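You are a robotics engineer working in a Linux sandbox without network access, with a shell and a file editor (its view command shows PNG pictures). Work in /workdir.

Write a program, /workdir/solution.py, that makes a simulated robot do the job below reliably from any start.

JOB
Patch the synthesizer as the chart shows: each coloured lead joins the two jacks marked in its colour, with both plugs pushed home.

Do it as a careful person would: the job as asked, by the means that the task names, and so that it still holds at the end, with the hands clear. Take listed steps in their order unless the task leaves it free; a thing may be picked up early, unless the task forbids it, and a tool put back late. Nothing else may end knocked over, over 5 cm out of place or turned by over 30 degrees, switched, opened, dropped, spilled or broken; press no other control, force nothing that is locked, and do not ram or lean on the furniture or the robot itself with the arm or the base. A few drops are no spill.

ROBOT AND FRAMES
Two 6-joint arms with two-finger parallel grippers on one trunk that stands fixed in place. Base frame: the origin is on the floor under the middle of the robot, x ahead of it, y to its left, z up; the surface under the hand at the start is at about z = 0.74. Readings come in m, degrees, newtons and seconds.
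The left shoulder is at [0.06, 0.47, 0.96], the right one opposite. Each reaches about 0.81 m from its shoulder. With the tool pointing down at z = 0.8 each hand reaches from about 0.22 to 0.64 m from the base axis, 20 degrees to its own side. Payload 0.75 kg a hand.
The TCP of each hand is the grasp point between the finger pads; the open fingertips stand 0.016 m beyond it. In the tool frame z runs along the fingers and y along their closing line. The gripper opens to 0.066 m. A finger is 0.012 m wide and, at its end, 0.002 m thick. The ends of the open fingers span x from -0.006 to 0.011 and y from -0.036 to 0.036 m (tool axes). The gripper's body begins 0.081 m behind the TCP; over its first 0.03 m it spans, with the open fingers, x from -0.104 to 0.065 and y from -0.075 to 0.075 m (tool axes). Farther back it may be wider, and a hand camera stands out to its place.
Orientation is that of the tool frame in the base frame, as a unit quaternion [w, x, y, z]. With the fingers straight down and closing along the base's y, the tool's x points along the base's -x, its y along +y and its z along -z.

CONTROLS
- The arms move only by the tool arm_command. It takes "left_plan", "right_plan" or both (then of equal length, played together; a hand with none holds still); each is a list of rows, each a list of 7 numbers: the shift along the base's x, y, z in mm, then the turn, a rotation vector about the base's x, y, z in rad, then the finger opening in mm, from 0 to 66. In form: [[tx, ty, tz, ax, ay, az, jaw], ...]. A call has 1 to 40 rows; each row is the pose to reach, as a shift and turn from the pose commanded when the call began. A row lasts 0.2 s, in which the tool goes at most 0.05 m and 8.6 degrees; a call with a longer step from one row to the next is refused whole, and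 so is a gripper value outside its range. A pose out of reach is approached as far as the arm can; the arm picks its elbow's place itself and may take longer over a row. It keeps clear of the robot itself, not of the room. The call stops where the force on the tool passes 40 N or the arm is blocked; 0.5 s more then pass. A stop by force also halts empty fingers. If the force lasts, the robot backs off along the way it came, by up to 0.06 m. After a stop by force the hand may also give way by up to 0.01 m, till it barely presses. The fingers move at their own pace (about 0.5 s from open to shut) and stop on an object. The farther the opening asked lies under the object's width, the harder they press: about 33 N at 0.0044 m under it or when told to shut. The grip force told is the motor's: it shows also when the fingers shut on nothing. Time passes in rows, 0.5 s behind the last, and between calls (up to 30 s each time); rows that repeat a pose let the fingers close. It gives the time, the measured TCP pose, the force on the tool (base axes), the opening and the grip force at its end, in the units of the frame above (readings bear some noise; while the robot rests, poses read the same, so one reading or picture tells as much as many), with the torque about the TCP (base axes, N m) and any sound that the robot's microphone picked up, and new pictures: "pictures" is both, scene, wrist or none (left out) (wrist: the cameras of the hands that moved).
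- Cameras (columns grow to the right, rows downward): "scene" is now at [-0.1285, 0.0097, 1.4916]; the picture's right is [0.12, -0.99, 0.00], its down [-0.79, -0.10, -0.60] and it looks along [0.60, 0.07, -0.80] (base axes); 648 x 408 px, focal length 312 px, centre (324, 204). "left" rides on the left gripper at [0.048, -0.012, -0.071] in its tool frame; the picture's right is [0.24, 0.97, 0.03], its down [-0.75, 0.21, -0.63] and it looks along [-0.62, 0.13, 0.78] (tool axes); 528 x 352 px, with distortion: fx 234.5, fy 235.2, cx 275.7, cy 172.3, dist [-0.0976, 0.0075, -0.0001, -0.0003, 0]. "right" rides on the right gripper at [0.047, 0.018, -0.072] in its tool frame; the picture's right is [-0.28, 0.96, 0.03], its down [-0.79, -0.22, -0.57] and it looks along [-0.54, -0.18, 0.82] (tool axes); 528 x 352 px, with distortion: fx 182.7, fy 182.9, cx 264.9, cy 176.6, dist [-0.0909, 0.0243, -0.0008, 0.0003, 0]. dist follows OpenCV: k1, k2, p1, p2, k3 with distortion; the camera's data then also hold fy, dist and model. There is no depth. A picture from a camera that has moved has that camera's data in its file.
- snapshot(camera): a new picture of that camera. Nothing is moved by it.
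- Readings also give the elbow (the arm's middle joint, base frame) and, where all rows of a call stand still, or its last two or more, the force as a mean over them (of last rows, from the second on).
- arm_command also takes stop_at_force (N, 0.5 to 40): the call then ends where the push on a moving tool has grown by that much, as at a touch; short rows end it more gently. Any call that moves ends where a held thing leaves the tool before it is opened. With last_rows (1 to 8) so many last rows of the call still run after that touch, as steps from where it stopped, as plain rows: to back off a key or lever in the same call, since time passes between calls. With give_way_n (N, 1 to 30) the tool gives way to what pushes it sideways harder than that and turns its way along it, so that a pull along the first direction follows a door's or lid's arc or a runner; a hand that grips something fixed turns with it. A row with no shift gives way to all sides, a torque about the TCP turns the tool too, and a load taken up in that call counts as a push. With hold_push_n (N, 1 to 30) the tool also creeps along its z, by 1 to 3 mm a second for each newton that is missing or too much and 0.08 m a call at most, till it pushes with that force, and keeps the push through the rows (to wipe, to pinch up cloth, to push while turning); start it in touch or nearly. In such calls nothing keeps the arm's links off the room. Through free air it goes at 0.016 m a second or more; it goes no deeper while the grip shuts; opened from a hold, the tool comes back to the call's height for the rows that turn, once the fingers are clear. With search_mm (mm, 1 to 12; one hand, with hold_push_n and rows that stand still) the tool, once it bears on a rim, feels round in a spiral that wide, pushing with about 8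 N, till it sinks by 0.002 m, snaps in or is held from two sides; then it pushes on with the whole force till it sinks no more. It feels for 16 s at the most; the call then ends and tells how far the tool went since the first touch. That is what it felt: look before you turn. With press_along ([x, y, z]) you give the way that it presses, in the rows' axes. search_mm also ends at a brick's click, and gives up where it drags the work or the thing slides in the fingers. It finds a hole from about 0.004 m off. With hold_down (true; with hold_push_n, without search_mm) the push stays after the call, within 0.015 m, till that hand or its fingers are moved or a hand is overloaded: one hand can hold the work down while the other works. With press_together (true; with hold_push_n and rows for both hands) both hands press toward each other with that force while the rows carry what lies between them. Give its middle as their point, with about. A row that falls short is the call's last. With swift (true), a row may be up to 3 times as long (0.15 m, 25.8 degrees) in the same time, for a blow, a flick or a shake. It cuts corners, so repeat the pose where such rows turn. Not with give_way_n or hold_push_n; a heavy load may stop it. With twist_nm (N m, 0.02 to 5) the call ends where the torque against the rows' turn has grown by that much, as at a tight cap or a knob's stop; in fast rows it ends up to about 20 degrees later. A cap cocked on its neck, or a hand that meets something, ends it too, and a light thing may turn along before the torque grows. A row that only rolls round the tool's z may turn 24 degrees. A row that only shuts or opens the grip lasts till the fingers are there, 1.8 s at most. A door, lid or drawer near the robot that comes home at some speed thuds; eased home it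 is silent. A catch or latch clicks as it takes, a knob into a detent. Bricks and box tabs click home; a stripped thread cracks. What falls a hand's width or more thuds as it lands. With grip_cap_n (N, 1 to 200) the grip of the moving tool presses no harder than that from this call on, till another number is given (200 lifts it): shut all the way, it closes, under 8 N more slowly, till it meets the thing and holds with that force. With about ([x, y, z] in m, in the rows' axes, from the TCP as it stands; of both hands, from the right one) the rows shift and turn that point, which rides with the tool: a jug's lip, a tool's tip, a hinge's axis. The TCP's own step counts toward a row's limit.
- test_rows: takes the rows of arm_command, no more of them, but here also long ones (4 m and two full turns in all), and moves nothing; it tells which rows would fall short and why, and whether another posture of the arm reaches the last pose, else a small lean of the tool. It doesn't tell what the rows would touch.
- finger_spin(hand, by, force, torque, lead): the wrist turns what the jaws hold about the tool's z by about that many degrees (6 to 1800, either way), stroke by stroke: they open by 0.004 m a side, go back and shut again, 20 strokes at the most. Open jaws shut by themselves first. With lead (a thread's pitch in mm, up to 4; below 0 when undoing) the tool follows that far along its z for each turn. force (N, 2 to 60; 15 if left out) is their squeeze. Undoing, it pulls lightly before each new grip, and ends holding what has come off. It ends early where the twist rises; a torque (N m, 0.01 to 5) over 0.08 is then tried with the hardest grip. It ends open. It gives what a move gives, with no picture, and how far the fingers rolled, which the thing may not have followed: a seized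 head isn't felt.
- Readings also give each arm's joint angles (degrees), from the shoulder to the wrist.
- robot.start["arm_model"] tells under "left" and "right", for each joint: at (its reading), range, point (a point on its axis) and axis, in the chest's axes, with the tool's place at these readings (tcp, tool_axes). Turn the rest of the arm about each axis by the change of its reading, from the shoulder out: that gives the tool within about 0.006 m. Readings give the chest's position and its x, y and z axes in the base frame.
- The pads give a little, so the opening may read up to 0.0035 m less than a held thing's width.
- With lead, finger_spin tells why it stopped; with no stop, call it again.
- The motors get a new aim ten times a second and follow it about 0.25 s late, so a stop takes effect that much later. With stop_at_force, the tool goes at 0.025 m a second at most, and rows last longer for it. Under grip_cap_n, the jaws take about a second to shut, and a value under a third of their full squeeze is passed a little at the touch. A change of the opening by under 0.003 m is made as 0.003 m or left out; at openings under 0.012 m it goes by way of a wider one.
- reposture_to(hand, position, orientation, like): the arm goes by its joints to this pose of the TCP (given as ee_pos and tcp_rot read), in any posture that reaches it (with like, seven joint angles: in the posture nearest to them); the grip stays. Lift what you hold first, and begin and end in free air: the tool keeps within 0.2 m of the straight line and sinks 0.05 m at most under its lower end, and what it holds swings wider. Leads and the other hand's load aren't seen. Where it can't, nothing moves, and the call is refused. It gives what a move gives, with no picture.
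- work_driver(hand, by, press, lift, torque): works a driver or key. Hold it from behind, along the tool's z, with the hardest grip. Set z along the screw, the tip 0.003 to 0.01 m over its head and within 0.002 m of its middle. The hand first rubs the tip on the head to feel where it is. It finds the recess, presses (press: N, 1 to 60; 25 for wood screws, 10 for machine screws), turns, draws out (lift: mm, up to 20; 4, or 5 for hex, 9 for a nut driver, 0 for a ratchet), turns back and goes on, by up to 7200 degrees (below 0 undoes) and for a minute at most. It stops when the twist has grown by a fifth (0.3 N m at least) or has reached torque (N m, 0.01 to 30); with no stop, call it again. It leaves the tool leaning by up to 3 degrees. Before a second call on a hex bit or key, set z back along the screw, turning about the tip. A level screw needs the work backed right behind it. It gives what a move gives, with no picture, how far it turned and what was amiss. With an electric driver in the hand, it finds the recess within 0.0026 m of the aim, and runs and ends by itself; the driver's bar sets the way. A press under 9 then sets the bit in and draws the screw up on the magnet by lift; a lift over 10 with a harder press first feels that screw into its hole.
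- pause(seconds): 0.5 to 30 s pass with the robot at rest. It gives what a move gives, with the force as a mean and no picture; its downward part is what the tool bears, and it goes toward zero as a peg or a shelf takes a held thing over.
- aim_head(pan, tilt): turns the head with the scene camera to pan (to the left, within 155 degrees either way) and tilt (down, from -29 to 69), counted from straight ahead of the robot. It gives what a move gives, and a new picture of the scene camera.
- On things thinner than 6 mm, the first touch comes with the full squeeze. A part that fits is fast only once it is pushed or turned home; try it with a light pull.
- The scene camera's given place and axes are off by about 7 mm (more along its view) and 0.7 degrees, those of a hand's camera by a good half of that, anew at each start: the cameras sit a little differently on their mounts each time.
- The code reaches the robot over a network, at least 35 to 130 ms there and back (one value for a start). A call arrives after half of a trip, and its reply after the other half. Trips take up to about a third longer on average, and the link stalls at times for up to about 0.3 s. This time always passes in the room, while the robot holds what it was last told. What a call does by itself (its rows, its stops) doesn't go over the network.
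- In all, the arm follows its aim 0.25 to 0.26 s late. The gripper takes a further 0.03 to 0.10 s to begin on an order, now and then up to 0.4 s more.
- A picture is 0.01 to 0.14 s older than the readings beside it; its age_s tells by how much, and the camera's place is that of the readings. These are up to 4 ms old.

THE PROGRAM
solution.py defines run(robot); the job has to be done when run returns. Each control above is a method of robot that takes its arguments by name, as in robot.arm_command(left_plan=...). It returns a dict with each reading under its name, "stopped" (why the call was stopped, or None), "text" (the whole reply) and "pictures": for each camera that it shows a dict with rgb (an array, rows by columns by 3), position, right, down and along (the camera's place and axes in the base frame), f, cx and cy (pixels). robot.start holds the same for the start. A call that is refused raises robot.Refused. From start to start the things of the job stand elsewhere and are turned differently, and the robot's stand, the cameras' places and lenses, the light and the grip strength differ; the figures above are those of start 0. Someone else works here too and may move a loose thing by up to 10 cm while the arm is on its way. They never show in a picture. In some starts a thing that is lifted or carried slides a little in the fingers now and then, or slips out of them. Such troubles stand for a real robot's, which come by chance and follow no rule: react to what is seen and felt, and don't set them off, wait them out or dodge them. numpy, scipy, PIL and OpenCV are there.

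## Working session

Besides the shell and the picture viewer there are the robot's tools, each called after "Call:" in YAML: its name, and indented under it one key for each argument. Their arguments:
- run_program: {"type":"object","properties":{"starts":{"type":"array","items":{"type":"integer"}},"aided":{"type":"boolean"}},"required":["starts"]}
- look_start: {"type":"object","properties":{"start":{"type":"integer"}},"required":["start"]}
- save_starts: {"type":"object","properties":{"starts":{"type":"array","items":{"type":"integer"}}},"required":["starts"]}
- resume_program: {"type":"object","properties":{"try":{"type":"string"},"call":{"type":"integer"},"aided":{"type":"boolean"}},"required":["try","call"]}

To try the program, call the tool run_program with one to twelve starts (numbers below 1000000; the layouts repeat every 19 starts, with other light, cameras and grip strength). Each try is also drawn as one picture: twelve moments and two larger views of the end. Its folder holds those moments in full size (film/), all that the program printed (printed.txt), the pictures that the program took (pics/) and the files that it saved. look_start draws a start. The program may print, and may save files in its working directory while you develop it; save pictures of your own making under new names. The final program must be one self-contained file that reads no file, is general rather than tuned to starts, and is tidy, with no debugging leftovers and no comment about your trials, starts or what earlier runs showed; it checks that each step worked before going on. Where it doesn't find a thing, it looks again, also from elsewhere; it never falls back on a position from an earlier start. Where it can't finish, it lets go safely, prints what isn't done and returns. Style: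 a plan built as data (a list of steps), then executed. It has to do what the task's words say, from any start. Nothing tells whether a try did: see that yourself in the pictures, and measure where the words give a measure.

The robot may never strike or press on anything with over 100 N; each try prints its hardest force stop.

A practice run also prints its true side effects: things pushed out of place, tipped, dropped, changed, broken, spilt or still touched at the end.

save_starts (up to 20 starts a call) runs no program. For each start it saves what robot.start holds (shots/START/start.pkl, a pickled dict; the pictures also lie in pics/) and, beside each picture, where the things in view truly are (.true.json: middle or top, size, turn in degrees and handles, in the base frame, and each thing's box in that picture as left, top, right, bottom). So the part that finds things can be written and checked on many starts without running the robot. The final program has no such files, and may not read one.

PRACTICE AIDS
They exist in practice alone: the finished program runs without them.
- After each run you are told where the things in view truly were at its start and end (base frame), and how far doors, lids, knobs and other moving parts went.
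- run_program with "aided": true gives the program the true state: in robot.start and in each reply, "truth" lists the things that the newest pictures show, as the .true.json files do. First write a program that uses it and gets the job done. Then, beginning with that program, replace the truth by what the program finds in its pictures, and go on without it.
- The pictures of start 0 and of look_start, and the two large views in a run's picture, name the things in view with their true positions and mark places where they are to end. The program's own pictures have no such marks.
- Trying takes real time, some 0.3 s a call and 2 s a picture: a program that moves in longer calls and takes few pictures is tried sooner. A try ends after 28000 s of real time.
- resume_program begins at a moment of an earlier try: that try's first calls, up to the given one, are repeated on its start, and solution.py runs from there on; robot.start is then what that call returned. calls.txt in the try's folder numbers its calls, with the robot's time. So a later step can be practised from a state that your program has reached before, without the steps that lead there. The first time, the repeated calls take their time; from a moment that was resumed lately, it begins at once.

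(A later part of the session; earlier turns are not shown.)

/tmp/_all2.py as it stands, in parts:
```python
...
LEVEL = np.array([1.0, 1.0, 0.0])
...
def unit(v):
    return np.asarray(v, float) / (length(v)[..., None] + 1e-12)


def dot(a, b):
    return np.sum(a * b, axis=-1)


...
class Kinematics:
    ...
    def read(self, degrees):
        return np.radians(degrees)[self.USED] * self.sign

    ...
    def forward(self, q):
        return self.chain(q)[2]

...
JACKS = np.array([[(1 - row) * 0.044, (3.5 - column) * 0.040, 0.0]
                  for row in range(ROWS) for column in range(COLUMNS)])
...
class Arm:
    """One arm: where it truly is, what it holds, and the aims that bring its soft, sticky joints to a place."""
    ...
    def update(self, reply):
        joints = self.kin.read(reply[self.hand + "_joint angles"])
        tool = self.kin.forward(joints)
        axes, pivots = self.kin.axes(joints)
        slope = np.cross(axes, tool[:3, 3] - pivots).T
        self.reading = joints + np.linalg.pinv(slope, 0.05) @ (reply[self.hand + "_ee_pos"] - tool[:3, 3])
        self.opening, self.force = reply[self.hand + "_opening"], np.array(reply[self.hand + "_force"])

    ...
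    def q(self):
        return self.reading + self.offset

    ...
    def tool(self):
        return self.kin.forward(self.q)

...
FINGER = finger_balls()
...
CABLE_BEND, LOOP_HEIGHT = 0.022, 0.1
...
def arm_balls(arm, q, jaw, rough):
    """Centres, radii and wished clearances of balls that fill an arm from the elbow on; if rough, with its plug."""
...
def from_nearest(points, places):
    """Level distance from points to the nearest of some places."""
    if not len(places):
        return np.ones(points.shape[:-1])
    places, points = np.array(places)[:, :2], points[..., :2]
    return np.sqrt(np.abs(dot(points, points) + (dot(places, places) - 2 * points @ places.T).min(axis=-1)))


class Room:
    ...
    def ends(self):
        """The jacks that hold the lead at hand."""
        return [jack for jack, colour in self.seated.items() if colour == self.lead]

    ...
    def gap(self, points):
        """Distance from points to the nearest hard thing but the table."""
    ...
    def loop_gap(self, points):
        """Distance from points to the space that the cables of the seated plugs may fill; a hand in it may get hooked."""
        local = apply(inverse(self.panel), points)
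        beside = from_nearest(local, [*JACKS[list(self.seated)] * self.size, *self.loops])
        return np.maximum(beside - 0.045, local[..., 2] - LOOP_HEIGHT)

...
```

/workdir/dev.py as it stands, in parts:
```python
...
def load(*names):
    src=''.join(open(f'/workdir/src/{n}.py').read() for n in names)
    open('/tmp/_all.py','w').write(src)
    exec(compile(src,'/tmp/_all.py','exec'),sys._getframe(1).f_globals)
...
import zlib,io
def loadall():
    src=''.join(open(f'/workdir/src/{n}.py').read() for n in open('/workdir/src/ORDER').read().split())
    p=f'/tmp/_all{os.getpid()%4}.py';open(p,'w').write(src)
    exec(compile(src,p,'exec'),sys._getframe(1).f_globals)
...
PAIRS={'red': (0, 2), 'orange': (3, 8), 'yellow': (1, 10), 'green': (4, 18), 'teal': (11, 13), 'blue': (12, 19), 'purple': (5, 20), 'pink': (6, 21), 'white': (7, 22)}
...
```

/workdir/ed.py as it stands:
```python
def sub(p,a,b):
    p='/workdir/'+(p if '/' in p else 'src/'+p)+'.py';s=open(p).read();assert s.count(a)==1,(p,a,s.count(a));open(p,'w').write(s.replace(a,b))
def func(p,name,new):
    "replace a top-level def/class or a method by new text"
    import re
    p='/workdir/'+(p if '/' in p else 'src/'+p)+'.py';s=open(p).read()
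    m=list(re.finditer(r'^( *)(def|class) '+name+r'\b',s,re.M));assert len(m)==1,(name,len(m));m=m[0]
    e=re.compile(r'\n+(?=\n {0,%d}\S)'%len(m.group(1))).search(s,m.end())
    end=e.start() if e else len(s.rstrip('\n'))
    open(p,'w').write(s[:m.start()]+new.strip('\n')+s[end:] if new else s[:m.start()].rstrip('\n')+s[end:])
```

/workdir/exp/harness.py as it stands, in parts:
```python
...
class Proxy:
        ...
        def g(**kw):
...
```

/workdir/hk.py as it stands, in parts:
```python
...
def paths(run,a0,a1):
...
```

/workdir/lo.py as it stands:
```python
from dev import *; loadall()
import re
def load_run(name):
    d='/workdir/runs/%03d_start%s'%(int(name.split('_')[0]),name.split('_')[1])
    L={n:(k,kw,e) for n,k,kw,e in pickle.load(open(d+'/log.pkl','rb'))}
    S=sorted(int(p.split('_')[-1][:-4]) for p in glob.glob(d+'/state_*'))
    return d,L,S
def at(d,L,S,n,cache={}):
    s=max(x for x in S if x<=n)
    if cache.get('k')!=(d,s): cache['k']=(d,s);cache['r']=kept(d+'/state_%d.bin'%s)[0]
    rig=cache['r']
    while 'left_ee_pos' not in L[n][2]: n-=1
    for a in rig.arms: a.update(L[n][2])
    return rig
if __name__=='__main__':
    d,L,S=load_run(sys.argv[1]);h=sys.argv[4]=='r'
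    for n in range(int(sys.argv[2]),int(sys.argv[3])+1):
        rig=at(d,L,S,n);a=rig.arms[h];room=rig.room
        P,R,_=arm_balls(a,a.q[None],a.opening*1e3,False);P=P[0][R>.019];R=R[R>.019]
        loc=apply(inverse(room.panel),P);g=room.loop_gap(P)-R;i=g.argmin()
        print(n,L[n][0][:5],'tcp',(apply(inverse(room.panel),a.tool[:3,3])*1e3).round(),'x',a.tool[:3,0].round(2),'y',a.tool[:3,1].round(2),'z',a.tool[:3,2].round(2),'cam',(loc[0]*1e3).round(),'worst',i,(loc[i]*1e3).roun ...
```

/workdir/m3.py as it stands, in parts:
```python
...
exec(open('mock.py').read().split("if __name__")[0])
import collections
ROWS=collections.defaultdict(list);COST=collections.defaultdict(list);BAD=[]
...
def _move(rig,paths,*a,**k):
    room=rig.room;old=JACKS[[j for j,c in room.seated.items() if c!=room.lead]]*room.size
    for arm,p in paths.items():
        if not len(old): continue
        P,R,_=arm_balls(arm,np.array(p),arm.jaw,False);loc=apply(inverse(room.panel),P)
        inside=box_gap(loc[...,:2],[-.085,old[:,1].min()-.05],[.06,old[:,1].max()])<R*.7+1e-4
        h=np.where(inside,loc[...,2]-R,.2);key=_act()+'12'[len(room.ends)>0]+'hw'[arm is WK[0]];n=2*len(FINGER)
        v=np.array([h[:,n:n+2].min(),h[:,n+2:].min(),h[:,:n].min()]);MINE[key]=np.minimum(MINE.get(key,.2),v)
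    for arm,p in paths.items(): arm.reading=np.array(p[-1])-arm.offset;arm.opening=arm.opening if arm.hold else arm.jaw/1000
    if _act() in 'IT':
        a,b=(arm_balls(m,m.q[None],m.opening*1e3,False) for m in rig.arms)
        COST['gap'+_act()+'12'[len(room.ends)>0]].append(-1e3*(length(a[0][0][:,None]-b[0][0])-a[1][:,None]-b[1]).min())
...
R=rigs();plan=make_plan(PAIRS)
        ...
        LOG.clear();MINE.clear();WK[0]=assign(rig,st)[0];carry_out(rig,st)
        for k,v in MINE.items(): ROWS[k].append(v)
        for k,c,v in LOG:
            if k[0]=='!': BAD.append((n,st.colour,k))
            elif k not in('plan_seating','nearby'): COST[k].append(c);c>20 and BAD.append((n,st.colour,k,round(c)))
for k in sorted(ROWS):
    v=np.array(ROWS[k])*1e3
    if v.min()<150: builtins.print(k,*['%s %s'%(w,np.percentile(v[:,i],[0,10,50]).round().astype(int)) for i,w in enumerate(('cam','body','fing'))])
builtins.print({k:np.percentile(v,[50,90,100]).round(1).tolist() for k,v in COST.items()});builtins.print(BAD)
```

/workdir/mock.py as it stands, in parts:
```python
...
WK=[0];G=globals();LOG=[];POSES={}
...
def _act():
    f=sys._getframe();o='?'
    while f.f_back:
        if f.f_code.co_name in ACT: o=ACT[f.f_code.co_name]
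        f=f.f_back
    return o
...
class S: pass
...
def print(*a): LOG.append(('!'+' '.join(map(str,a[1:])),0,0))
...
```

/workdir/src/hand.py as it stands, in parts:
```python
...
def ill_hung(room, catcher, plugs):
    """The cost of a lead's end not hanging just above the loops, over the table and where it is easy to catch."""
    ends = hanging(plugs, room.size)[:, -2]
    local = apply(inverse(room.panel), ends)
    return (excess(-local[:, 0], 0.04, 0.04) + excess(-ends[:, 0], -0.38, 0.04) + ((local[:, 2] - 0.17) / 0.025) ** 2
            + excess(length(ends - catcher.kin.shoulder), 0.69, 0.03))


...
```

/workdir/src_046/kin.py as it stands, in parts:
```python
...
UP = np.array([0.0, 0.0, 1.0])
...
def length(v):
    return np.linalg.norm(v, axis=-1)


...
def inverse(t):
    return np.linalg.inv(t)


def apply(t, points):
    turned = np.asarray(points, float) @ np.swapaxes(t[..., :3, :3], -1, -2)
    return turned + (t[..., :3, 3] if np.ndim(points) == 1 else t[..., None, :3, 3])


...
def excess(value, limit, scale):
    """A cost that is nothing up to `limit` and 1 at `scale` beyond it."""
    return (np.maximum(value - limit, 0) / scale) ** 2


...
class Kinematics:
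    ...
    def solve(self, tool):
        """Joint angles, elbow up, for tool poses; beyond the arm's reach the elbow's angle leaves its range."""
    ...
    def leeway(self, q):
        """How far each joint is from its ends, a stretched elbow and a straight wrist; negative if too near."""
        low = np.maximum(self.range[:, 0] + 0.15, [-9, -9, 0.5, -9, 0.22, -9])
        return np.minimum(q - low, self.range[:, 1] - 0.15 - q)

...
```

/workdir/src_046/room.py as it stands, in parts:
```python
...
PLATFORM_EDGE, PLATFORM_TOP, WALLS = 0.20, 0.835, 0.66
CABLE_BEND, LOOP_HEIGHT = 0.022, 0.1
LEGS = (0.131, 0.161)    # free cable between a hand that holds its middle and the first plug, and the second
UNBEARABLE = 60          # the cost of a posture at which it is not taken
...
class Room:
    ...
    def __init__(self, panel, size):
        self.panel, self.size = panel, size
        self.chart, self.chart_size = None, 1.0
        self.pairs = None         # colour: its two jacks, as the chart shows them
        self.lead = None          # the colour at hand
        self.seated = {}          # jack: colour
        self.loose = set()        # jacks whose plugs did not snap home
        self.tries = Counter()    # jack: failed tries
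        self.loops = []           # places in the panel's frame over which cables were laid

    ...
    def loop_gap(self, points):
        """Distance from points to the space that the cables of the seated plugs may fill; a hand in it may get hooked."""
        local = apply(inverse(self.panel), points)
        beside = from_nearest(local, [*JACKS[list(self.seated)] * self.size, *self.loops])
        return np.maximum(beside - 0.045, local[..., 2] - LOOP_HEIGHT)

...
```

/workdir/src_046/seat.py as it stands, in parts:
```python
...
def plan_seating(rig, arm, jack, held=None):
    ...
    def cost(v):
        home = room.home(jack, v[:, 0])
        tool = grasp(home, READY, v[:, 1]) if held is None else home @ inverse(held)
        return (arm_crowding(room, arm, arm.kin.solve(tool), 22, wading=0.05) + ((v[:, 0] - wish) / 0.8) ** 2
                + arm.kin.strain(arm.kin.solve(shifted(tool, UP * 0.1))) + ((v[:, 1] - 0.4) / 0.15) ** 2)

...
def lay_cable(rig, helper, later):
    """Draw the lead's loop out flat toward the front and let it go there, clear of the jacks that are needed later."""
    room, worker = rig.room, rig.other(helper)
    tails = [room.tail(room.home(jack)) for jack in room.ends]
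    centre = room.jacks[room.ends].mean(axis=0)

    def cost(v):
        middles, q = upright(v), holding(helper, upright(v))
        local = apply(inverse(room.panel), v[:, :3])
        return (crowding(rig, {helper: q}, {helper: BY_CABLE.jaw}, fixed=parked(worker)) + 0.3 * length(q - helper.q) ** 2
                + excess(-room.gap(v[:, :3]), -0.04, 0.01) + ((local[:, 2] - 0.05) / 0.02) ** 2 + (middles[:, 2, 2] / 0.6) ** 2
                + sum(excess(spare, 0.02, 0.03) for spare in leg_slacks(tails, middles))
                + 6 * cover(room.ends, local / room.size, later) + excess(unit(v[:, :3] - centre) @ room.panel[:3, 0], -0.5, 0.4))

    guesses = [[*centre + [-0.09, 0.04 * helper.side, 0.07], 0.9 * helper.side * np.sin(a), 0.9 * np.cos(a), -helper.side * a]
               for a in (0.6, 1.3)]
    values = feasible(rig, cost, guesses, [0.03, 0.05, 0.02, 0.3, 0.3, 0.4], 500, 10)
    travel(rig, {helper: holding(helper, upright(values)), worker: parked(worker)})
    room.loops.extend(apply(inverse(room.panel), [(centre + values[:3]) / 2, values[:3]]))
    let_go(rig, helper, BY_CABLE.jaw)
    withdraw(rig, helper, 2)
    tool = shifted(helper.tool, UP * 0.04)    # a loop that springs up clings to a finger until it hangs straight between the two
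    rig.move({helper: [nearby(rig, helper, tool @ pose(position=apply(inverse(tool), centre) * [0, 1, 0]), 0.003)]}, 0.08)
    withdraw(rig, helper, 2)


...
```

```bash
cd /workdir && python - <<'E'
from ed import *
sub('room','CABLE_BEND, LOOP_HEIGHT = 0.022, 0.1\n','CABLE_BEND, LOOP_HEIGHT = 0.022, 0.135\n')
sub('seat','room.loops.extend(apply(inverse(room.panel), [(centre + values[:3]) / 2, values[:3]]))','room.loops.append(apply(inverse(room.panel), 0.6 * centre + 0.4 * values[:3]))')
sub('seat','22, wading=0.05)','22, wading=0.055)')
sub('hand','''    return (excess(-local[:, 0], 0.04, 0.04) + excess(-ends[:, 0], -0.38, 0.04) + ((local[:, 2] - 0.17) / 0.025) ** 2
            + excess(length(ends - catcher.kin.shoulder), 0.69, 0.03))''','''    return (excess(-local[:, 0], 0.04, 0.04) + excess(-ends[:, 0], -0.38, 0.04) + ((local[:, 2] - 0.18) / 0.04) ** 2
            + excess(-room.loop_gap(ends - UP * 0.035), -0.04, 0.015) + excess(length(ends - catcher.kin.shoulder), 0.69, 0.03))''')
sub('room','# places in the panel\'s frame over which cables were laid','# places in the panel\'s frame over which the laid loops stand')
E
(python m3.py 0 5 9 > o1.txt &  python m3.py 11 15 18 > o2.txt; wait); cat o1.txt o2.txt; grep -n "def strain" -A14 src/kin.py
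```

```text
C1h cam [ 54 124 200] body [103 122 162] fing [ 66 112 150]
H2h cam [200 200 200] body [135 140 200] fing [ 84 135 200]
H2w cam [129 131 186] body [168 169 200] fing [ 84  85 128]
I1h cam [137 179 200] body [113 131 185] fing [125 131 139]
I1w cam [48 49 51] body [80 88 90] fing [7 7 7]
I2h cam [ 96 119 129] body [114 129 162] fing [ 76  86 105]
I2w cam [51 58 61] body [ 90  90 100] fing [ 7  8 17]
L2h cam [ 60  68 115] body [111 116 136] fing [28 40 54]
L2w cam [139 200 200] body [177 186 200] fing [ 93 135 200]
T2h cam [122 130 144] body [113 145 168] fing [112 122 137]
{'gapI1': [-82.0, -60.9, -36.8], 'gapI2': [-55.9, -33.0, -14.0], 'gapT2': [-88.2, -26.1, -13.7], 'plan_meeting': [1.7, 6.9, 8.3], 'plan_take': [0.9, 2.5, 11.8], 'plan_waiting': [0.2, 4.8, 19.3], 'travel': [0.3, 3.1, 14.9], 'take_cable': [1.6, 6.2, 12.1], 'lay_cable': [3.6, 6.7, 11.9], 'hang_anew': [6.7, 7.1, 7.3]}
[(0, 'red', '!the left arm cannot go straight there')]
C1h cam [ 61  89 200] body [ 98 105 134] fing [ 58  97 130]
H2h cam [158 200 200] body [135 139 200] fing [120 137 158]
H2w cam [128 131 199] body [167 169 200] fing [ 85  85 128]
I1h cam [114 147 200] body [118 132 160] fing [115 125 141]
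I1w cam [ 48  50 118] body [89 90 91] fing [7 7 7]
I2h cam [ 57  99 132] body [117 145 169] fing [ 62  92 105]
I2w cam [ 52  60 131] body [ 90  91 100] fing [ 7  8 17]
L2h cam [ 57  64 108] body [108 113 133] fing [40 41 54]
L2w cam [154 200 200] body [178 186 200] fing [ 95 124 200]
T2h cam [124 130 153] body [150 154 183] fing [ 99 128 140]
T2w cam [200 200 200] body [179 200 200] fing [134 166 194]
{'gapI1': [-84.3, -61.4, -38.2], 'gapI2': [-52.9, -28.7, -14.5], 'gapT2': [-81.5, -39.1, -12.6], 'plan_meeting': [1.9, 7.9, 11.1], 'plan_take': [1.5, 7.2, 15.3], 'travel': [0.3, 3.1, 16.8], 'plan_waiting': [0.2, 5.6, 19.6], 'take_cable': [1.7, 8.5, 27.1], 'lay_cable': [3.9, 6.6, 13.5], 'hang_anew': [7.8, 9.2, 9.7]}
[(18, 'red', 'take_cable', 27), (18, 'red', '!the right arm cannot go straight there'), (18, 'red', 'take_cable', 27)]
185:    def strain(self, q):
186-        """The cost of joints near their ends, and of a wrist so wound up that it would wrap a cable round the fingers."""
187-        leeway, winding = self.leeway(q), np.abs(q[..., 3] + q[..., 5])
188-        return np.sum(excess(-leeway, -0.3, 0.25) + excess(-leeway, -0.08, 0.015), axis=-1) + excess(winding, 2.8, 0.2)
189-
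190-    def axes(self, q):
191-        elbow, wrist, tool = self.chain(q)
192-        waist = about(Z, q[0])
193-        forearm = waist @ about(Y, q[1] + q[2]) @ about(Z, q[3])
194-        return (np.array([UP, waist[:, 1], waist[:, 1], forearm[:, 2], forearm[:, 1], tool[:3, 2]]),
195-                np.array([self.shoulder, self.shoulder, elbow, wrist, wrist, wrist]))
196-
197-    def torques(self, q, point, force):
198-        axes, pivots = self.axes(q)
199-        return dot(axes, np.cross(point - pivots, force))
```

```bash
cd /workdir && python - <<'E'
s=open('m3.py').read()
s=s.replace("MINE[key]=np.minimum(MINE.get(key,.2),v)\n","""MINE[key]=np.minimum(MINE.get(key,.2),v)
        if os.environ.get('V') and key[2]=='h' and v[0]<.1: i=h[:,n].argmin();builtins.print('   ',room.lead,key,sys._getframe(3).f_code.co_name,'%d/%d'%(i,len(h)),'cam',(loc[i,n]*1e3).round(),'tip',(loc[i,0]*1e3).round(),'z',arm.kin.forward(p[i])[:3,2].round(2))
""")
open('m3.py','w').write(s)
E
(V=1 python m3.py 0 9 > o1.txt &  V=1 python m3.py 11 18 > o2.txt; wait); grep "^  " o1.txt | awk '!s[$1 $2]++ || 1' | tail -40; echo; grep "^  " o2.txt | tail -40
```

```text
    green L2h lay_cable 8/10 cam [-98. -97. 106.] tip [-27. -30.  79.] z [ 0.83  0.17 -0.53]
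    orange I2h plug_in 2/3 cam [-94. -14. 118.] tip [-21.  54. 108.] z [ 0.58  0.57 -0.58]
    orange L2h lay_cable 1/2 cam [-96. -15. 114.] tip [-23.  54. 105.] z [ 0.59  0.56 -0.58]
    orange L2h lay_cable 1/3 cam [-95. -17. 113.] tip [-24.  55. 105.] z [ 0.61  0.55 -0.57]
    orange L2h lay_cable 0/3 cam [-94. -18. 113.] tip [-24.  55. 108.] z [ 0.63  0.55 -0.55]
    orange L2h lay_cable 8/10 cam [-100.  -35.   82.] tip [-40.  46.  77.] z [ 0.73  0.47 -0.49]
    yellow L2h lay_cable 5/6 cam [-99. -45.  97.] tip [-37.  28.  64.] z [ 0.41  0.52 -0.75]
    red I2h plug_in 17/18 cam [-89.  -5. 119.] tip [-14.  62. 112.] z [ 0.54  0.66 -0.53]
    red L2h lay_cable 2/3 cam [-93.  -3. 115.] tip [-20.  67. 111.] z [ 0.53  0.67 -0.51]
    red L2h lay_cable 2/3 cam [-91.  -3. 113.] tip [-20.  68. 111.] z [ 0.54  0.68 -0.5 ]
    red L2h lay_cable 2/3 cam [-87.  -6. 111.] tip [-17.  67. 111.] z [ 0.54  0.68 -0.5 ]
    red L2h lay_cable 8/9 cam [-91. -25.  83.] tip [-27.  52.  72.] z [ 0.52  0.61 -0.59]
    red L2h attempt 0/1 cam [-100.  -37.  106.] tip [-51.  50.  95.] z [ 0.52  0.61 -0.59]
    purple C1h catch_other_end 17/18 cam [-98. -89.  88.] tip [-104.   13.  108.] z [ 0.25  0.91 -0.33]
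    purple C1h catch_other_end 12/13 cam [-92. -61.  87.] tip [-97.  41. 107.] z [ 0.27  0.91 -0.31]
    purple C1h catch_other_end 0/2 cam [-90. -53.  85.] tip [-82.  45. 108.] z [ 0.28  0.92 -0.28]
    purple L2h lay_cable 11/12 cam [ -34. -197.   94.] tip [-11. -99.  94.] z [-0.14  0.95 -0.26]
    purple L2h lay_cable 1/2 cam [ -47. -204.   55.] tip [  -9. -110.   56.] z [-0.02  0.98 -0.22]
    orange L2h lay_cable 2/3 cam [-98. -42.  82.] tip [-46.  41.  61.] z [ 0.74  0.41 -0.53]
    yellow L2h lay_cable 11/12 cam [-89. -44. 114.] tip [-32.  31.  79.] z [ 0.43  0.46 -0.77]
    red I2h plug_in 2/3 cam [-86.   1. 120.] tip [-15.  72. 108.] z [ 0.5   0.65 -0.57]
    red L2h lay_cable 1/3 cam [-87.   3. 119.] tip [-14.  71. 107.] z [ 0.51  0.65 -0.57]
    red L2h lay_cable 0/3 cam [-88.   5. 119.] tip [-14.  72. 108.] z [ 0.5   0.66 -0.56]
    red L2h lay_cable 3/4 cam [-88.   8. 121.] tip [-17.  78. 112.] z [ 0.49  0.69 -0.53]
    red L2h lay_cable 7/8 cam [-90. -13.  92.] tip [-20.  57.  75.] z [ 0.5   0.59 -0.63]
    red L2h attempt 0/1 cam [-99. -25. 116.] tip [-42.  57. 101.] z [ 0.5   0.59 -0.63]

    orange L2h lay_cable 4/6 cam [-100.  -10.  107.] tip [-22.  48.  75.] z [ 0.75  0.15 -0.64]
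    yellow C1h catch_other_end 11/12 cam [ 11. -33.  95.] tip [ 25.  67. 104.] z [ 0.18  0.89 -0.42]
    yellow C1h catch_other_end 13/14 cam [ 18. -11.  95.] tip [ 30.  90. 105.] z [ 0.17  0.9  -0.41]
    yellow C1h catch_other_end 0/2 cam [22.  1. 83.] tip [ 48.  97. 102.] z [ 0.17  0.93 -0.32]
    pink I2h plug_in 4/5 cam [ -88. -175.   77.] tip [   3. -140.  110.] z [ 0.86  0.45 -0.23]
    pink I2h plug_in 0/2 cam [ -98. -180.   65.] tip [  -9. -142.   99.] z [ 0.82  0.53 -0.21]
    purple L2h lay_cable 6/7 cam [ -69. -171.  111.] tip [ -11. -109.   54.] z [ 0.14  0.41 -0.9 ]
    orange I2h plug_in 4/18 cam [-95. -28. 104.] tip [-12.  29. 128.] z [ 0.74  0.59 -0.31]
    orange L2h lay_cable 1/2 cam [-97. -13. 112.] tip [-19.  53. 110.] z [ 0.45  0.72 -0.54]
    orange L2h lay_cable 0/3 cam [-98. -11. 111.] tip [-19.  54. 110.] z [ 0.46  0.71 -0.53]
    yellow I2h plug_in 2/3 cam [-99. -14. 122.] tip [-13.  42. 114.] z [ 0.47  0.68 -0.56]
    yellow L2h lay_cable 2/3 cam [-97. -18. 118.] tip [-12.  39. 109.] z [ 0.47  0.67 -0.58]
    yellow L2h lay_cable 0/4 cam [-97. -19. 118.] tip [-12.  39. 109.] z [ 0.47  0.66 -0.58]
    yellow L2h lay_cable 5/6 cam [-100.  -30.  119.] tip [-28.  43. 111.] z [ 0.5   0.63 -0.59]
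    yellow L2h lay_cable 4/5 cam [-100.  -48.   85.] tip [-36.  29.  65.] z [ 0.51  0.56 -0.66]
    red I2h plug_in 4/18 cam [-100.   -3.  106.] tip [-18.  54. 129.] z [ 0.63  0.71 -0.32]
    red L2h lay_cable 0/4 cam [-100.   -5.  111.] tip [-19.  58. 111.] z [ 0.43  0.75 -0.5 ]
    red L2h lay_cable 2/3 cam [-99.  -6. 108.] tip [-20.  59. 109.] z [ 0.44  0.75 -0.5 ]
    red L2h lay_cable 4/5 cam [-87. -17. 104.] tip [-10.  51. 107.] z [ 0.46  0.73 -0.5 ]
    red L2h lay_cable 4/6 cam [-95. -21.  88.] tip [-21.  50.  88.] z [ 0.46  0.71 -0.53]
```

```bash
cd /workdir && python - <<'E'
from dev import *; loadall()
A=pickle.load(open('/tmp/loops.pkl','rb'))
for c in 'orange yellow green teal blue purple'.split():
    ctr=JACKS[list(PAIRS[c])].mean(axis=0)*1.04;T=[]
    for (n,k),P in A.items():
        if k==c and len(P)>30:
            top=P[P[:,2]>=np.percentile(P[:,2],95)].mean(axis=0)
            if top[2]>.075: T.append(top-ctr)
    T=np.array(T)*1e3
    print(c,(ctr*1e3).round()[:2],len(T),' '.join('%d,%d,%d'%tuple(t) for t in T[np.argsort(-T[:,2])][:10]))
E
```

```text
orange [23. 83.] 4 -20,-29,83 -17,-94,82 -51,15,75 -61,-57,75
yellow [23. 83.] 16 -48,-13,114 -36,-25,114 -45,-33,111 -53,10,111 -56,-16,106 -42,-21,103 -59,-60,103 0,-28,100 -79,-14,98 -57,-47,97
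green [ 0. 21.] 13 -1,1,134 -34,-49,122 0,-44,122 -4,-21,108 -28,-42,106 -5,-55,106 -19,-34,102 -30,-45,99 -4,-45,90 -38,-47,87
teal [  0. -21.] 9 -41,-32,118 -53,-21,117 -52,-34,107 -24,6,96 -40,-41,92 -50,-15,89 1,-66,84 -51,-43,84 -5,-42,82
blue [-23.   0.] 6 -32,-42,125 -14,-56,111 -26,-22,95 -19,-63,85 12,-41,83 4,-8,79
purple [  0. -42.] 4 -78,24,96 -1,-49,93 -14,-45,93 15,15,80
```

```bash
cd /workdir && python - <<'E'
from ed import *
sub('room','CABLE_BEND, LOOP_HEIGHT = 0.022, 0.135\n','CABLE_BEND, LOOP_HEIGHT, LOOP_SWAY = 0.022, 0.14, 0.07\n')
sub('seat','0.6 * centre + 0.4 * values[:3]))','0.55 * centre + 0.45 * values[:3]))    # it springs back this far')
sub('seat','22, wading=0.055)','22, wading=0.05)')
sub('room','''        beside = from_nearest(local, [*JACKS[list(self.seated)] * self.size, *self.loops])
        return np.maximum(beside - 0.045, local[..., 2] - LOOP_HEIGHT)''','''        feet = np.maximum(from_nearest(local, JACKS[list(self.seated)] * self.size) - 0.045, local[..., 2] - 0.1)
        crowns = np.hypot(from_nearest(local, self.loops), np.maximum(local[..., 2] + LOOP_SWAY - LOOP_HEIGHT, 0)) - LOOP_SWAY
        return np.minimum(feet, crowns)''')
sub('hand','''excess(-ends[:, 0], -0.38, 0.04) + ((local[:, 2] - 0.18) / 0.04) ** 2
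            + excess(-room.loop_gap(ends - UP * 0.035), -0.04, 0.015)''','''excess(-ends[:, 0], -0.38, 0.07) + ((local[:, 2] - 0.175) / 0.025) ** 2
            + excess(-room.loop_gap(ends - UP * 0.035), -0.05, 0.015)''')
E
(V=1 python m3.py 0 9 5 > o1.txt &  V=1 python m3.py 11 18 15 > o2.txt; wait); grep -v "^  " o1.txt o2.txt -h; grep -h "^  .*C1h" o1.txt o2.txt | tail
```

```text
C1h cam [ 95 110 200] body [ 96 114 140] fing [ 88 113 136]
H2h cam [200 200 200] body [124 138 200] fing [114 135 200]
H2w cam [127 130 200] body [166 168 196] fing [ 83  85 106]
I1h cam [132 200 200] body [105 128 143] fing [109 136 182]
I1w cam [ 47  49 139] body [79 87 90] fing [7 7 7]
I2h cam [ 96 111 126] body [129 137 158] fing [ 93  96 105]
I2w cam [ 50  57 144] body [89 90 99] fing [ 7  8 17]
L2h cam [ 76  90 121] body [ 99 106 127] fing [16 41 52]
L2w cam [200 200 200] body [166 181 200] fing [ 82 101 200]
T2h cam [115 121 142] body [129 143 175] fing [100 117 130]
T2w cam [200 200 200] body [191 200 200] fing [146 184 200]
{'gapI1': [-93.8, -79.8, -57.9], 'gapI2': [-52.3, -30.4, -21.1], 'gapT2': [-96.0, -36.7, -17.6], 'plan_meeting': [0.9, 8.2, 9.4], 'plan_take': [1.1, 2.0, 5.1], 'hang_anew': [7.5, 8.5, 8.9], 'plan_waiting': [0.4, 5.0, 17.5], 'travel': [0.2, 3.1, 12.5], 'take_cable': [1.2, 6.0, 13.6], 'lay_cable': [3.7, 8.5, 13.6]}
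[(0, 'orange', '!the left arm cannot go straight there')]
C1h cam [ 96 102 162] body [121 124 148] fing [117 122 137]
H2h cam [200 200 200] body [109 134 200] fing [113 122 200]
H2w cam [128 129 200] body [167 167 169] fing [83 84 86]
I1h cam [ 98 128 200] body [112 133 147] fing [103 124 140]
I1w cam [ 49  49 200] body [89 89 90] fing [7 7 7]
I2h cam [ 91 105 121] body [127 139 156] fing [ 85  97 105]
I2w cam [ 52  59 200] body [90 90 99] fing [ 7  8 17]
L2h cam [ 83  96 113] body [107 110 123] fing [41 42 54]
L2w cam [154 200 200] body [181 200 200] fing [ 96 105 200]
T2h cam [103 112 138] body [131 141 166] fing [101 108 136]
T2w cam [200 200 200] body [187 200 200] fing [127 165 200]
{'gapI1': [-95.1, -66.4, -47.4], 'gapI2': [-50.2, -31.4, -19.8], 'gapT2': [-90.3, -39.9, -8.8], 'plan_meeting': [1.4, 5.4, 7.2], 'plan_take': [1.2, 2.5, 12.9], 'plan_waiting': [0.1, 4.9, 19.0], 'travel': [0.2, 3.0, 14.4], 'take_cable': [1.3, 6.7, 27.7], 'lay_cable': [3.6, 8.4, 14.0], 'hang_anew': [10.9, 10.9, 10.9]}
[(18, 'red', 'take_cable', 28)]
    orange C1h catch_other_end 17/18 cam [-68.  46. 117.] tip [-61. 148. 127.] z [ 0.    0.91 -0.42]
    orange C1h catch_other_end 0/18 cam [-67.  48. 118.] tip [-61. 149. 127.] z [ 0.    0.91 -0.42]
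    orange C1h catch_other_end 17/18 cam [-63.   3. 120.] tip [-73. 103. 133.] z [ 0.01  0.93 -0.37]
    orange C1h catch_other_end 13/14 cam [-56.  27. 119.] tip [-68. 127. 132.] z [ 0.    0.93 -0.38]
    orange C1h catch_other_end 1/2 cam [-51.  45. 118.] tip [-49. 145. 132.] z [ 0.01  0.93 -0.38]
```

```bash
cd /workdir && cat > risk.py <<'E'
# chance that a ball of the hand touches one of the earlier loops
_R=np.random.default_rng(1);_N=60;_C={}
def loop_samples(c):
    if c not in _C:
        a,b=JACKS[list(PAIRS[c])]*1.04+UP*.04;wide=length(a-b)>.12
        top=(a+b)/2*LEVEL+np.c_[_R.normal(-.035,.022,_N),_R.normal(.02 if c=='white' else -.035,.022,_N),_R.normal(.07 if wide else .095,.01 if wide else .019,_N)]
        t=np.linspace(0,np.pi,24)[None,:,None];side=unit(unit(a-b)+_R.normal(size=(_N,3))*LEVEL*.6)[:,None]
        _C[c]=(a+b)/2+(a-b)/2*np.cos(t)+(top-(a+b)/2)[:,None]*np.sin(t)+side*np.sin(2*t)*.022*(not wide)
    return _C[c]
def risk(room,P,R):
    cs={c for c in room.seated.values() if c!=room.lead}
    if not cs: return np.zeros(3)
    loc=apply(inverse(room.panel),P);n=2*len(FINGER);S=np.concatenate([loop_samples(c) for c in cs],axis=1);out=[]
    for sel,depth in((slice(n,n+1),.012),(slice(n+1,None),.012),(slice(0,n,2),0)):
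        p=loc[:,sel].reshape(-1,3);r=np.tile(R[sel],len(loc));k=(p[:,2]-r<.16)&(abs(p[:,0])<.2);p,r=p[k],r[k]
        if not len(p): out.append(np.zeros(_N,bool));continue
        d=np.sqrt(np.abs(dot(S,S)[...,None]+dot(p,p)-2*S@p.T))-r
        out.append(d.min(axis=(1,2))<.002-depth)
    return np.array(out)
E
python - <<'E'
s=open('m3.py').read()
a=s.index("        inside=box_gap");b=s.index("    for arm,p in paths.items(): arm.reading")
s=s[:a]+"        key=_act()+'12'[len(room.ends)>0]+'hw'[arm is WK[0]];MINE[key]=MINE.get(key,False)|risk(room,P,R)\n"+s[b:]
s=s.replace("import collections","import collections;exec(open('risk.py').read())").replace("ROWS[k].append(v)","ROWS[k].append(v.mean(axis=1))")
a=s.index("    v=np.array(ROWS[k])*1e3");b=s.index("builtins.print({k")
s=s[:a]+"    v=np.array(ROWS[k]).mean(axis=0)*100\n    if v.max()>.05: builtins.print(k,'%.1f %.1f %.1f'%tuple(v),end=' | ')\nbuiltins.print()\n"+s[b:]
s=s.replace("c>20 and","c>15 and")
open('m3.py','w').write(s)
s=open('dev.py').read()
s=s.replace("""def loadall():
    src=''.join(open(f'/workdir/src/{n}.py')""","""def loadall():
    src=''.join(open(f'/workdir/{os.environ.get("SRC","src")}/{n}.py')""")
open('dev.py','w').write(s)
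E
(SRC=src_046 python m3.py 0 9 11 18 > o1.txt &  python m3.py 0 9 11 18 > o2.txt; wait); cat o1.txt o2.txt
```

```text
C1h 3.5 1.0 6.0 | H2h 0.0 0.1 0.2 | H2w 0.0 0.0 7.7 | I1h 0.1 0.3 0.6 | I1w 11.4 13.7 33.0 | I2h 12.6 1.7 33.0 | I2w 8.4 7.9 36.3 | L2h 7.2 10.4 76.4 | T2h 4.7 0.6 5.8 | 
{'gapI1': [-85.2, -67.6, -43.6], 'gapI2': [-57.3, -40.2, -29.3], 'gapT2': [-91.7, -26.2, -6.9], 'plan_meeting': [1.9, 5.1, 7.8], 'plan_take': [1.0, 2.1, 16.7], 'plan_waiting': [0.2, 2.0, 12.2], 'travel': [0.2, 1.3, 9.7], 'take_cable': [0.8, 2.9, 19.3], 'lay_cable': [3.7, 6.4, 9.3], 'hang_anew': [5.9, 5.9, 5.9]}
[(0, 'yellow', 'plan_take', 17), (0, 'red', 'take_cable', 19)]
C1h 0.7 1.1 1.3 | H2h 0.0 0.1 0.3 | H2w 0.0 0.0 4.2 | I1h 0.1 0.2 1.0 | I1w 6.5 10.7 32.1 | I2h 2.1 0.2 10.9 | I2w 4.3 6.2 34.7 | L2h 2.2 2.1 63.5 | T2h 1.1 0.0 2.8 | 
{'gapI1': [-94.6, -79.7, -57.9], 'gapI2': [-53.5, -30.6, -17.7], 'gapT2': [-90.4, -30.0, -5.2], 'plan_meeting': [1.7, 7.3, 9.4], 'plan_take': [1.5, 2.7, 18.4], 'hang_anew': [7.5, 8.4, 8.9], 'plan_waiting': [0.4, 6.7, 17.5], 'travel': [0.3, 4.1, 12.5], 'take_cable': [1.3, 12.5, 26.4], 'lay_cable': [3.8, 8.8, 13.6]}
[(0, 'orange', '!the left arm cannot go straight there'), (0, 'red', 'plan_waiting', 18), (18, 'green', '!the left arm cannot go straight there'), (18, 'red', 'take_cable', 26), (18, 'red', 'plan_take', 18), (18, 'red', '!the right arm cannot go straight there'), (18, 'red', 'take_cable', 26)]
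```

```bash
cd /workdir && cat >> risk.py <<'E'
_st=Arm.straight
def _straight(arm,*t):
    try: return _st(arm,*t)
    except Trouble:
        f=sys._getframe(2);q=arm.kin.solve(np.array(t))
        builtins.print('  nostraight',f.f_code.co_name,f.f_lineno,_act(),arm.tool[:3,3].round(2),'q',np.degrees(arm.q).round(),'->',np.degrees(q).round().tolist(),arm.kin.leeway(q).min().round(2));raise
Arm.straight=_straight
E
(python m3.py 0 9 11 18 > o1.txt &  python m3.py 18 0 2 3 > o2.txt; wait); cat o1.txt o2.txt; sed -n 139,184p src/kin.py
```

```text
  nostraight take 1733 H [0.31 0.16 1.25] q [-58.   8.  44.  16. 111. -14.] -> [[-56.0, 16.0, 31.0, 14.0, 119.0, -12.0], [-55.0, 22.0, 22.0, 14.0, 122.0, -10.0]] -0.12
  nostraight take 1733 H [0.29 0.16 1.27] q [-45.   5.  44. -17. 108.  -1.] -> [[-46.0, 17.0, 24.0, -18.0, 121.0, -4.0], [-46.0, 24.0, 11.0, -19.0, 126.0, -7.0]] -0.31
  nostraight take_cable 1932 T [0.36 0.14 0.93] q [  68.   43.   83. -151.   33.  116.] -> [[60.0, 51.0, 60.0, 107.0, 19.0, -149.0], [62.0, 58.0, 44.0, 82.0, 17.0, -122.0]] 0.05
C1h 0.7 1.1 1.3 | H2h 0.0 0.1 0.3 | H2w 0.0 0.0 4.2 | I1h 0.1 0.2 1.0 | I1w 6.5 10.7 32.1 | I2h 2.1 0.2 10.9 | I2w 4.3 6.2 34.7 | L2h 2.2 2.1 63.5 | T2h 1.1 0.0 2.8 | 
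{'gapI1': [-94.6, -79.7, -57.9], 'gapI2': [-53.5, -30.6, -17.7], 'gapT2': [-90.4, -30.0, -5.2], 'plan_meeting': [1.7, 7.3, 9.4], 'plan_take': [1.5, 2.7, 18.4], 'hang_anew': [7.5, 8.4, 8.9], 'plan_waiting': [0.4, 6.7, 17.5], 'travel': [0.3, 4.1, 12.5], 'take_cable': [1.3, 12.5, 26.4], 'lay_cable': [3.8, 8.8, 13.6]}
[(0, 'orange', '!the left arm cannot go straight there'), (0, 'red', 'plan_waiting', 18), (18, 'green', '!the left arm cannot go straight there'), (18, 'red', 'take_cable', 26), (18, 'red', 'plan_take', 18), (18, 'red', '!the right arm cannot go straight there'), (18, 'red', 'take_cable', 26)]
C1h 0.2 0.7 1.6 | H2h 0.0 0.2 0.4 | H2w 0.0 0.0 2.3 | I1h 0.0 0.2 0.7 | I1w 9.0 12.1 34.5 | I2h 3.4 0.3 13.9 | I2w 8.2 8.2 37.3 | L2h 2.7 2.4 64.3 | T2h 1.7 0.3 3.5 | 
{'gapI1': [-90.9, -72.1, -54.4], 'gapI2': [-57.4, -34.7, -17.7], 'gapT2': [-89.6, -32.4, -5.7], 'plan_meeting': [3.4, 8.5, 11.0], 'plan_take': [1.3, 2.4, 73.2], 'plan_waiting': [0.3, 6.9, 23.3], 'travel': [0.2, 4.7, 16.6], 'take_cable': [1.8, 10.2, 22.2], 'lay_cable': [4.1, 8.9, 18.1], 'hang_anew': [8.0, 12.3, 15.7]}
[(18, 'orange', 'take_cable', 17), (18, 'red', 'take_cable', 22), (18, 'red', 'plan_take', 32), (18, 'red', 'plan_waiting', 23), (18, 'red', 'lay_cable', 16), (18, 'red', 'travel', 17), (0, 'red', 'plan_waiting', 20), (2, 'orange', 'hang_anew', 15), (2, 'yellow', 'hang_anew', 16), (2, 'red', 'take_cable', 16), (2, 'red', 'plan_waiting', 22), (2, 'red', 'lay_cable', 18), (2, 'red', 'travel', 16), (3, 'orange', 'plan_take', 73), (3, 'orange', '!no posture of the arms was found')]
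class Kinematics:
    """One arm as waist, shoulder, elbow and a z-y-z wrist; angles in radians, one set or many."""
    USED = [0, 1, 3, 4, 5, 6]

    def __init__(self, model, chest):
        point = apply(chest, np.array(model["point"])[self.USED])
        flip = np.sign(model["axis"][0][2])
        self.sign = np.array([flip, 1, 1, flip, 1, flip])
        self.range = np.sort(np.radians(model["range"])[self.USED] * self.sign[:, None])
        q = self.read(model["at"])
        self.shoulder = point[1]
        self.upper = (about(Z, q[0]) @ about(Y, q[1])).T @ (point[2] - point[1]) * [1, 0, 1]
        self.fore = length(point[4] - point[2])
        self.hand = length(apply(chest, model["tcp"]) - point[4])

    def read(self, degrees):
        return np.radians(degrees)[self.USED] * self.sign

    def chain(self, q):
        r = about(Z, q[..., 0]) @ about(Y, q[..., 1])
        elbow = self.shoulder + r @ self.upper
        r = r @ about(Y, q[..., 2])
        wrist = elbow + r[..., 2] * self.fore
        r = r @ about(Z, q[..., 3]) @ about(Y, q[..., 4]) @ about(Z, q[..., 5])
        return elbow, wrist, pose(r, wrist + r[..., 2] * self.hand)

    def forward(self, q):
        return self.chain(q)[2]

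    def solve(self, tool):
        """Joint angles, elbow up, for tool poses; beyond the arm's reach the elbow's angle leaves its range."""
        d = tool[..., :3, 3] - tool[..., :3, 2] * self.hand - self.shoulder
        a, b = length(self.upper), self.fore
        c = np.clip(length(d), abs(a - b) + 1e-3, a + b - 1e-6)
        crook = np.arctan2(self.upper[0], self.upper[2])
        lift = np.arctan2(length(d[..., :2]), d[..., 2]) - np.arccos((a * a + c * c - b * b) / (2 * a * c)) - crook
        elbow = np.pi - np.arccos((a * a + b * b - c * c) / (2 * a * b)) + crook - 3 * (length(d) - c)
        r = about(Y, -lift - elbow) @ about(Z, -bearing(d)) @ tool[..., :3, :3]
        return np.stack([bearing(d), lift, elbow, bearing(r[..., 2]), np.arccos(np.clip(r[..., 2, 2], -1, 1)),
                         np.arctan2(r[..., 2, 1], -r[..., 2, 0])], -1)

    def leeway(self, q):
        """How far each joint is from its ends, a stretched elbow and a straight wrist; negative if too near."""
        low = np.maximum(self.range[:, 0] + 0.15, [-9, -9, 0.5, -9, 0.22, -9])
        return np.minimum(q - low, self.range[:, 1] - 0.15 - q)
```

```bash
cd /workdir && grep -l SHED_CABLE runs/*/out.txt | while read f; do echo $f $(grep SHED_CABLE $f | sed 's/ t=.*SHED_CABLE//; s/\[//' | tr '\n' ' '); done; cat hk.py | head -30; python - <<'E'
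from lo import *
import __main__,lo; __main__.__dict__.update({k:v for k,v in lo.__dict__.items() if not k.startswith('__')})
for name,n,h in(('46_143',205,0),('46_144',258,0),('46_140',301,1)):
    d,L,S=load_run(name);rig=at(d,L,S,n);a=rig.arms[h]
    P,R,_=arm_balls(a,a.q[None],2,False);g=(rig.room.gap(P)-R)[0];i=g.argmin()
    print(name,np.degrees(a.q).round(),i-2*len(FINGER),P[0,i],g[i],[l[:300] for l in L[n][2]['text'].split('\n') if ':' not in l or 'note' in l][:3])
E
```

```text
runs/033_start3/out.txt 514 left 518 left 522 left
runs/036_start30/out.txt 2038 left
runs/036_start32/out.txt 1019 left
runs/036_start34/out.txt 1389 left
runs/038_start61/out.txt 334 left
runs/038_start64/out.txt 1205 right 1207 right 1209 right 1211 right 1279 right 1286 right 1288 right 1290 right 1292 right
runs/038_start70/out.txt 812 right 814 right 816 right
runs/038_start71/out.txt 273 left 275 left 277 left 279 left 281 left 283 left
runs/038_start72/out.txt 925 right 927 right 1099 right 1101 right 1105 right 1107 right 1109 right 1111 right 1113 right 1115 right 1117 right 1119 right 1123 right 1125 right 1127 right 1129 right 1131 right 1133 right 1135 right 1137 right 1151 right 1155 right 1157 right
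runs/038_start74/out.txt 800 right 804 right 806 right 808 right 810 right 812 right 952 right 954 right 956 right 958 right 960 right 962 right 964 right 966 right 970 right 972 right 974 right 976 right 978 right 980 right 982 right 984 right 1363 right 1376 right
runs/045_start120/out.txt 1219 right
runs/046_start140/out.txt 694 left
runs/046_start142/out.txt 1356 right
runs/046_start144/out.txt 1149 right
runs/046_start147/out.txt 855 right
runs/046_start99/out.txt 1005 left
from dev import *; loadall()
import re
# hk.py run_start from to : lowest hand parts over the seated plugs, per call
def paths(run,a0,a1):
    d='%03d_start%s'%(int(run.split('_')[0]),run.split('_')[1])
    ns=sorted(int(re.search(r'state_(\d+)',f)[1]) for f in glob.glob('runs/'+d+'/state_*.bin'))
    L=pickle.load(open('runs/'+d+'/log.pkl','rb'));n0=max(n for n in ns if n<=a0);rig=kept(d+'/state_%d.bin'%n0)[0]
    for n,name,kw,e in L:
        if n<=n0 or n>a1: continue
        if name=='reposture_to':
            a=rig.arms[kw['hand']=='right'];w=kw['orientation'];a.aim=pose(Rotation.from_quat(w[1:]+w[:1]).as_matrix(),kw['position'])
        if name=='arm_command':
            for a in rig.arms:
                if a.hand+'_plan' in kw:
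                    r=np.array(kw[a.hand+'_plan']);T=nudged(a.aim,np.c_[r[:,3:6],r[:,:3]/1e3]);q=a.kin.solve(T)+a.offset
                    q=q+np.array([SAG*a.kin.weight(x)/STIFFNESS for x in q]);a.aim=T[-1]
                    if n>=a0: yield n,rig,a,q,e
        if 'left_joint angles' in e:
            for a in rig.arms:
                a.update(e)
                if e['stopped']: a.guess_aim()
        if n in ns: rig=kept(d+'/state_%d.bin'%n)[0]
NAMES='f f f f f f cam cam2 neck back wrist wrist2 bar bar bar bar'.split()
if __name__=='__main__':
  for spec in sys.argv[1:]:
    run,r=spec.split(':');print(spec)
    for n,rig,a,q,e in paths(run,*map(int,r.split('-'))):
        h,a.hold=a.hold,None;P,R,W=arm_balls(a,q,30,True);a.hold=h;room=rig.room
        P=P[:,6:16];R=R[6:16];loc=apply(inverse(room.panel),P.reshape(-1,3)).reshape(P.shape);hgt=loc[...,2]-R
        near=np.min([room.from_plugs(P+room.panel[:3,0]*s) for s in(0,.04,.08)],axis=0)-R<.03
46_143 [-56.  39.  87. -85.  29.   6.] -30 [ 0.3305 -0.0754  0.8622] 0.018868935910358008 []
46_144 [-56.  42.  88. -98.  33.  26.] -30 [ 0.3308 -0.0835  0.8601] 0.022539818560505572 []
46_140 [ 57.  21. 110.  85.  41. -56.] -19 [0.2126 0.0267 0.9052] 0.0702231452544082 []
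```

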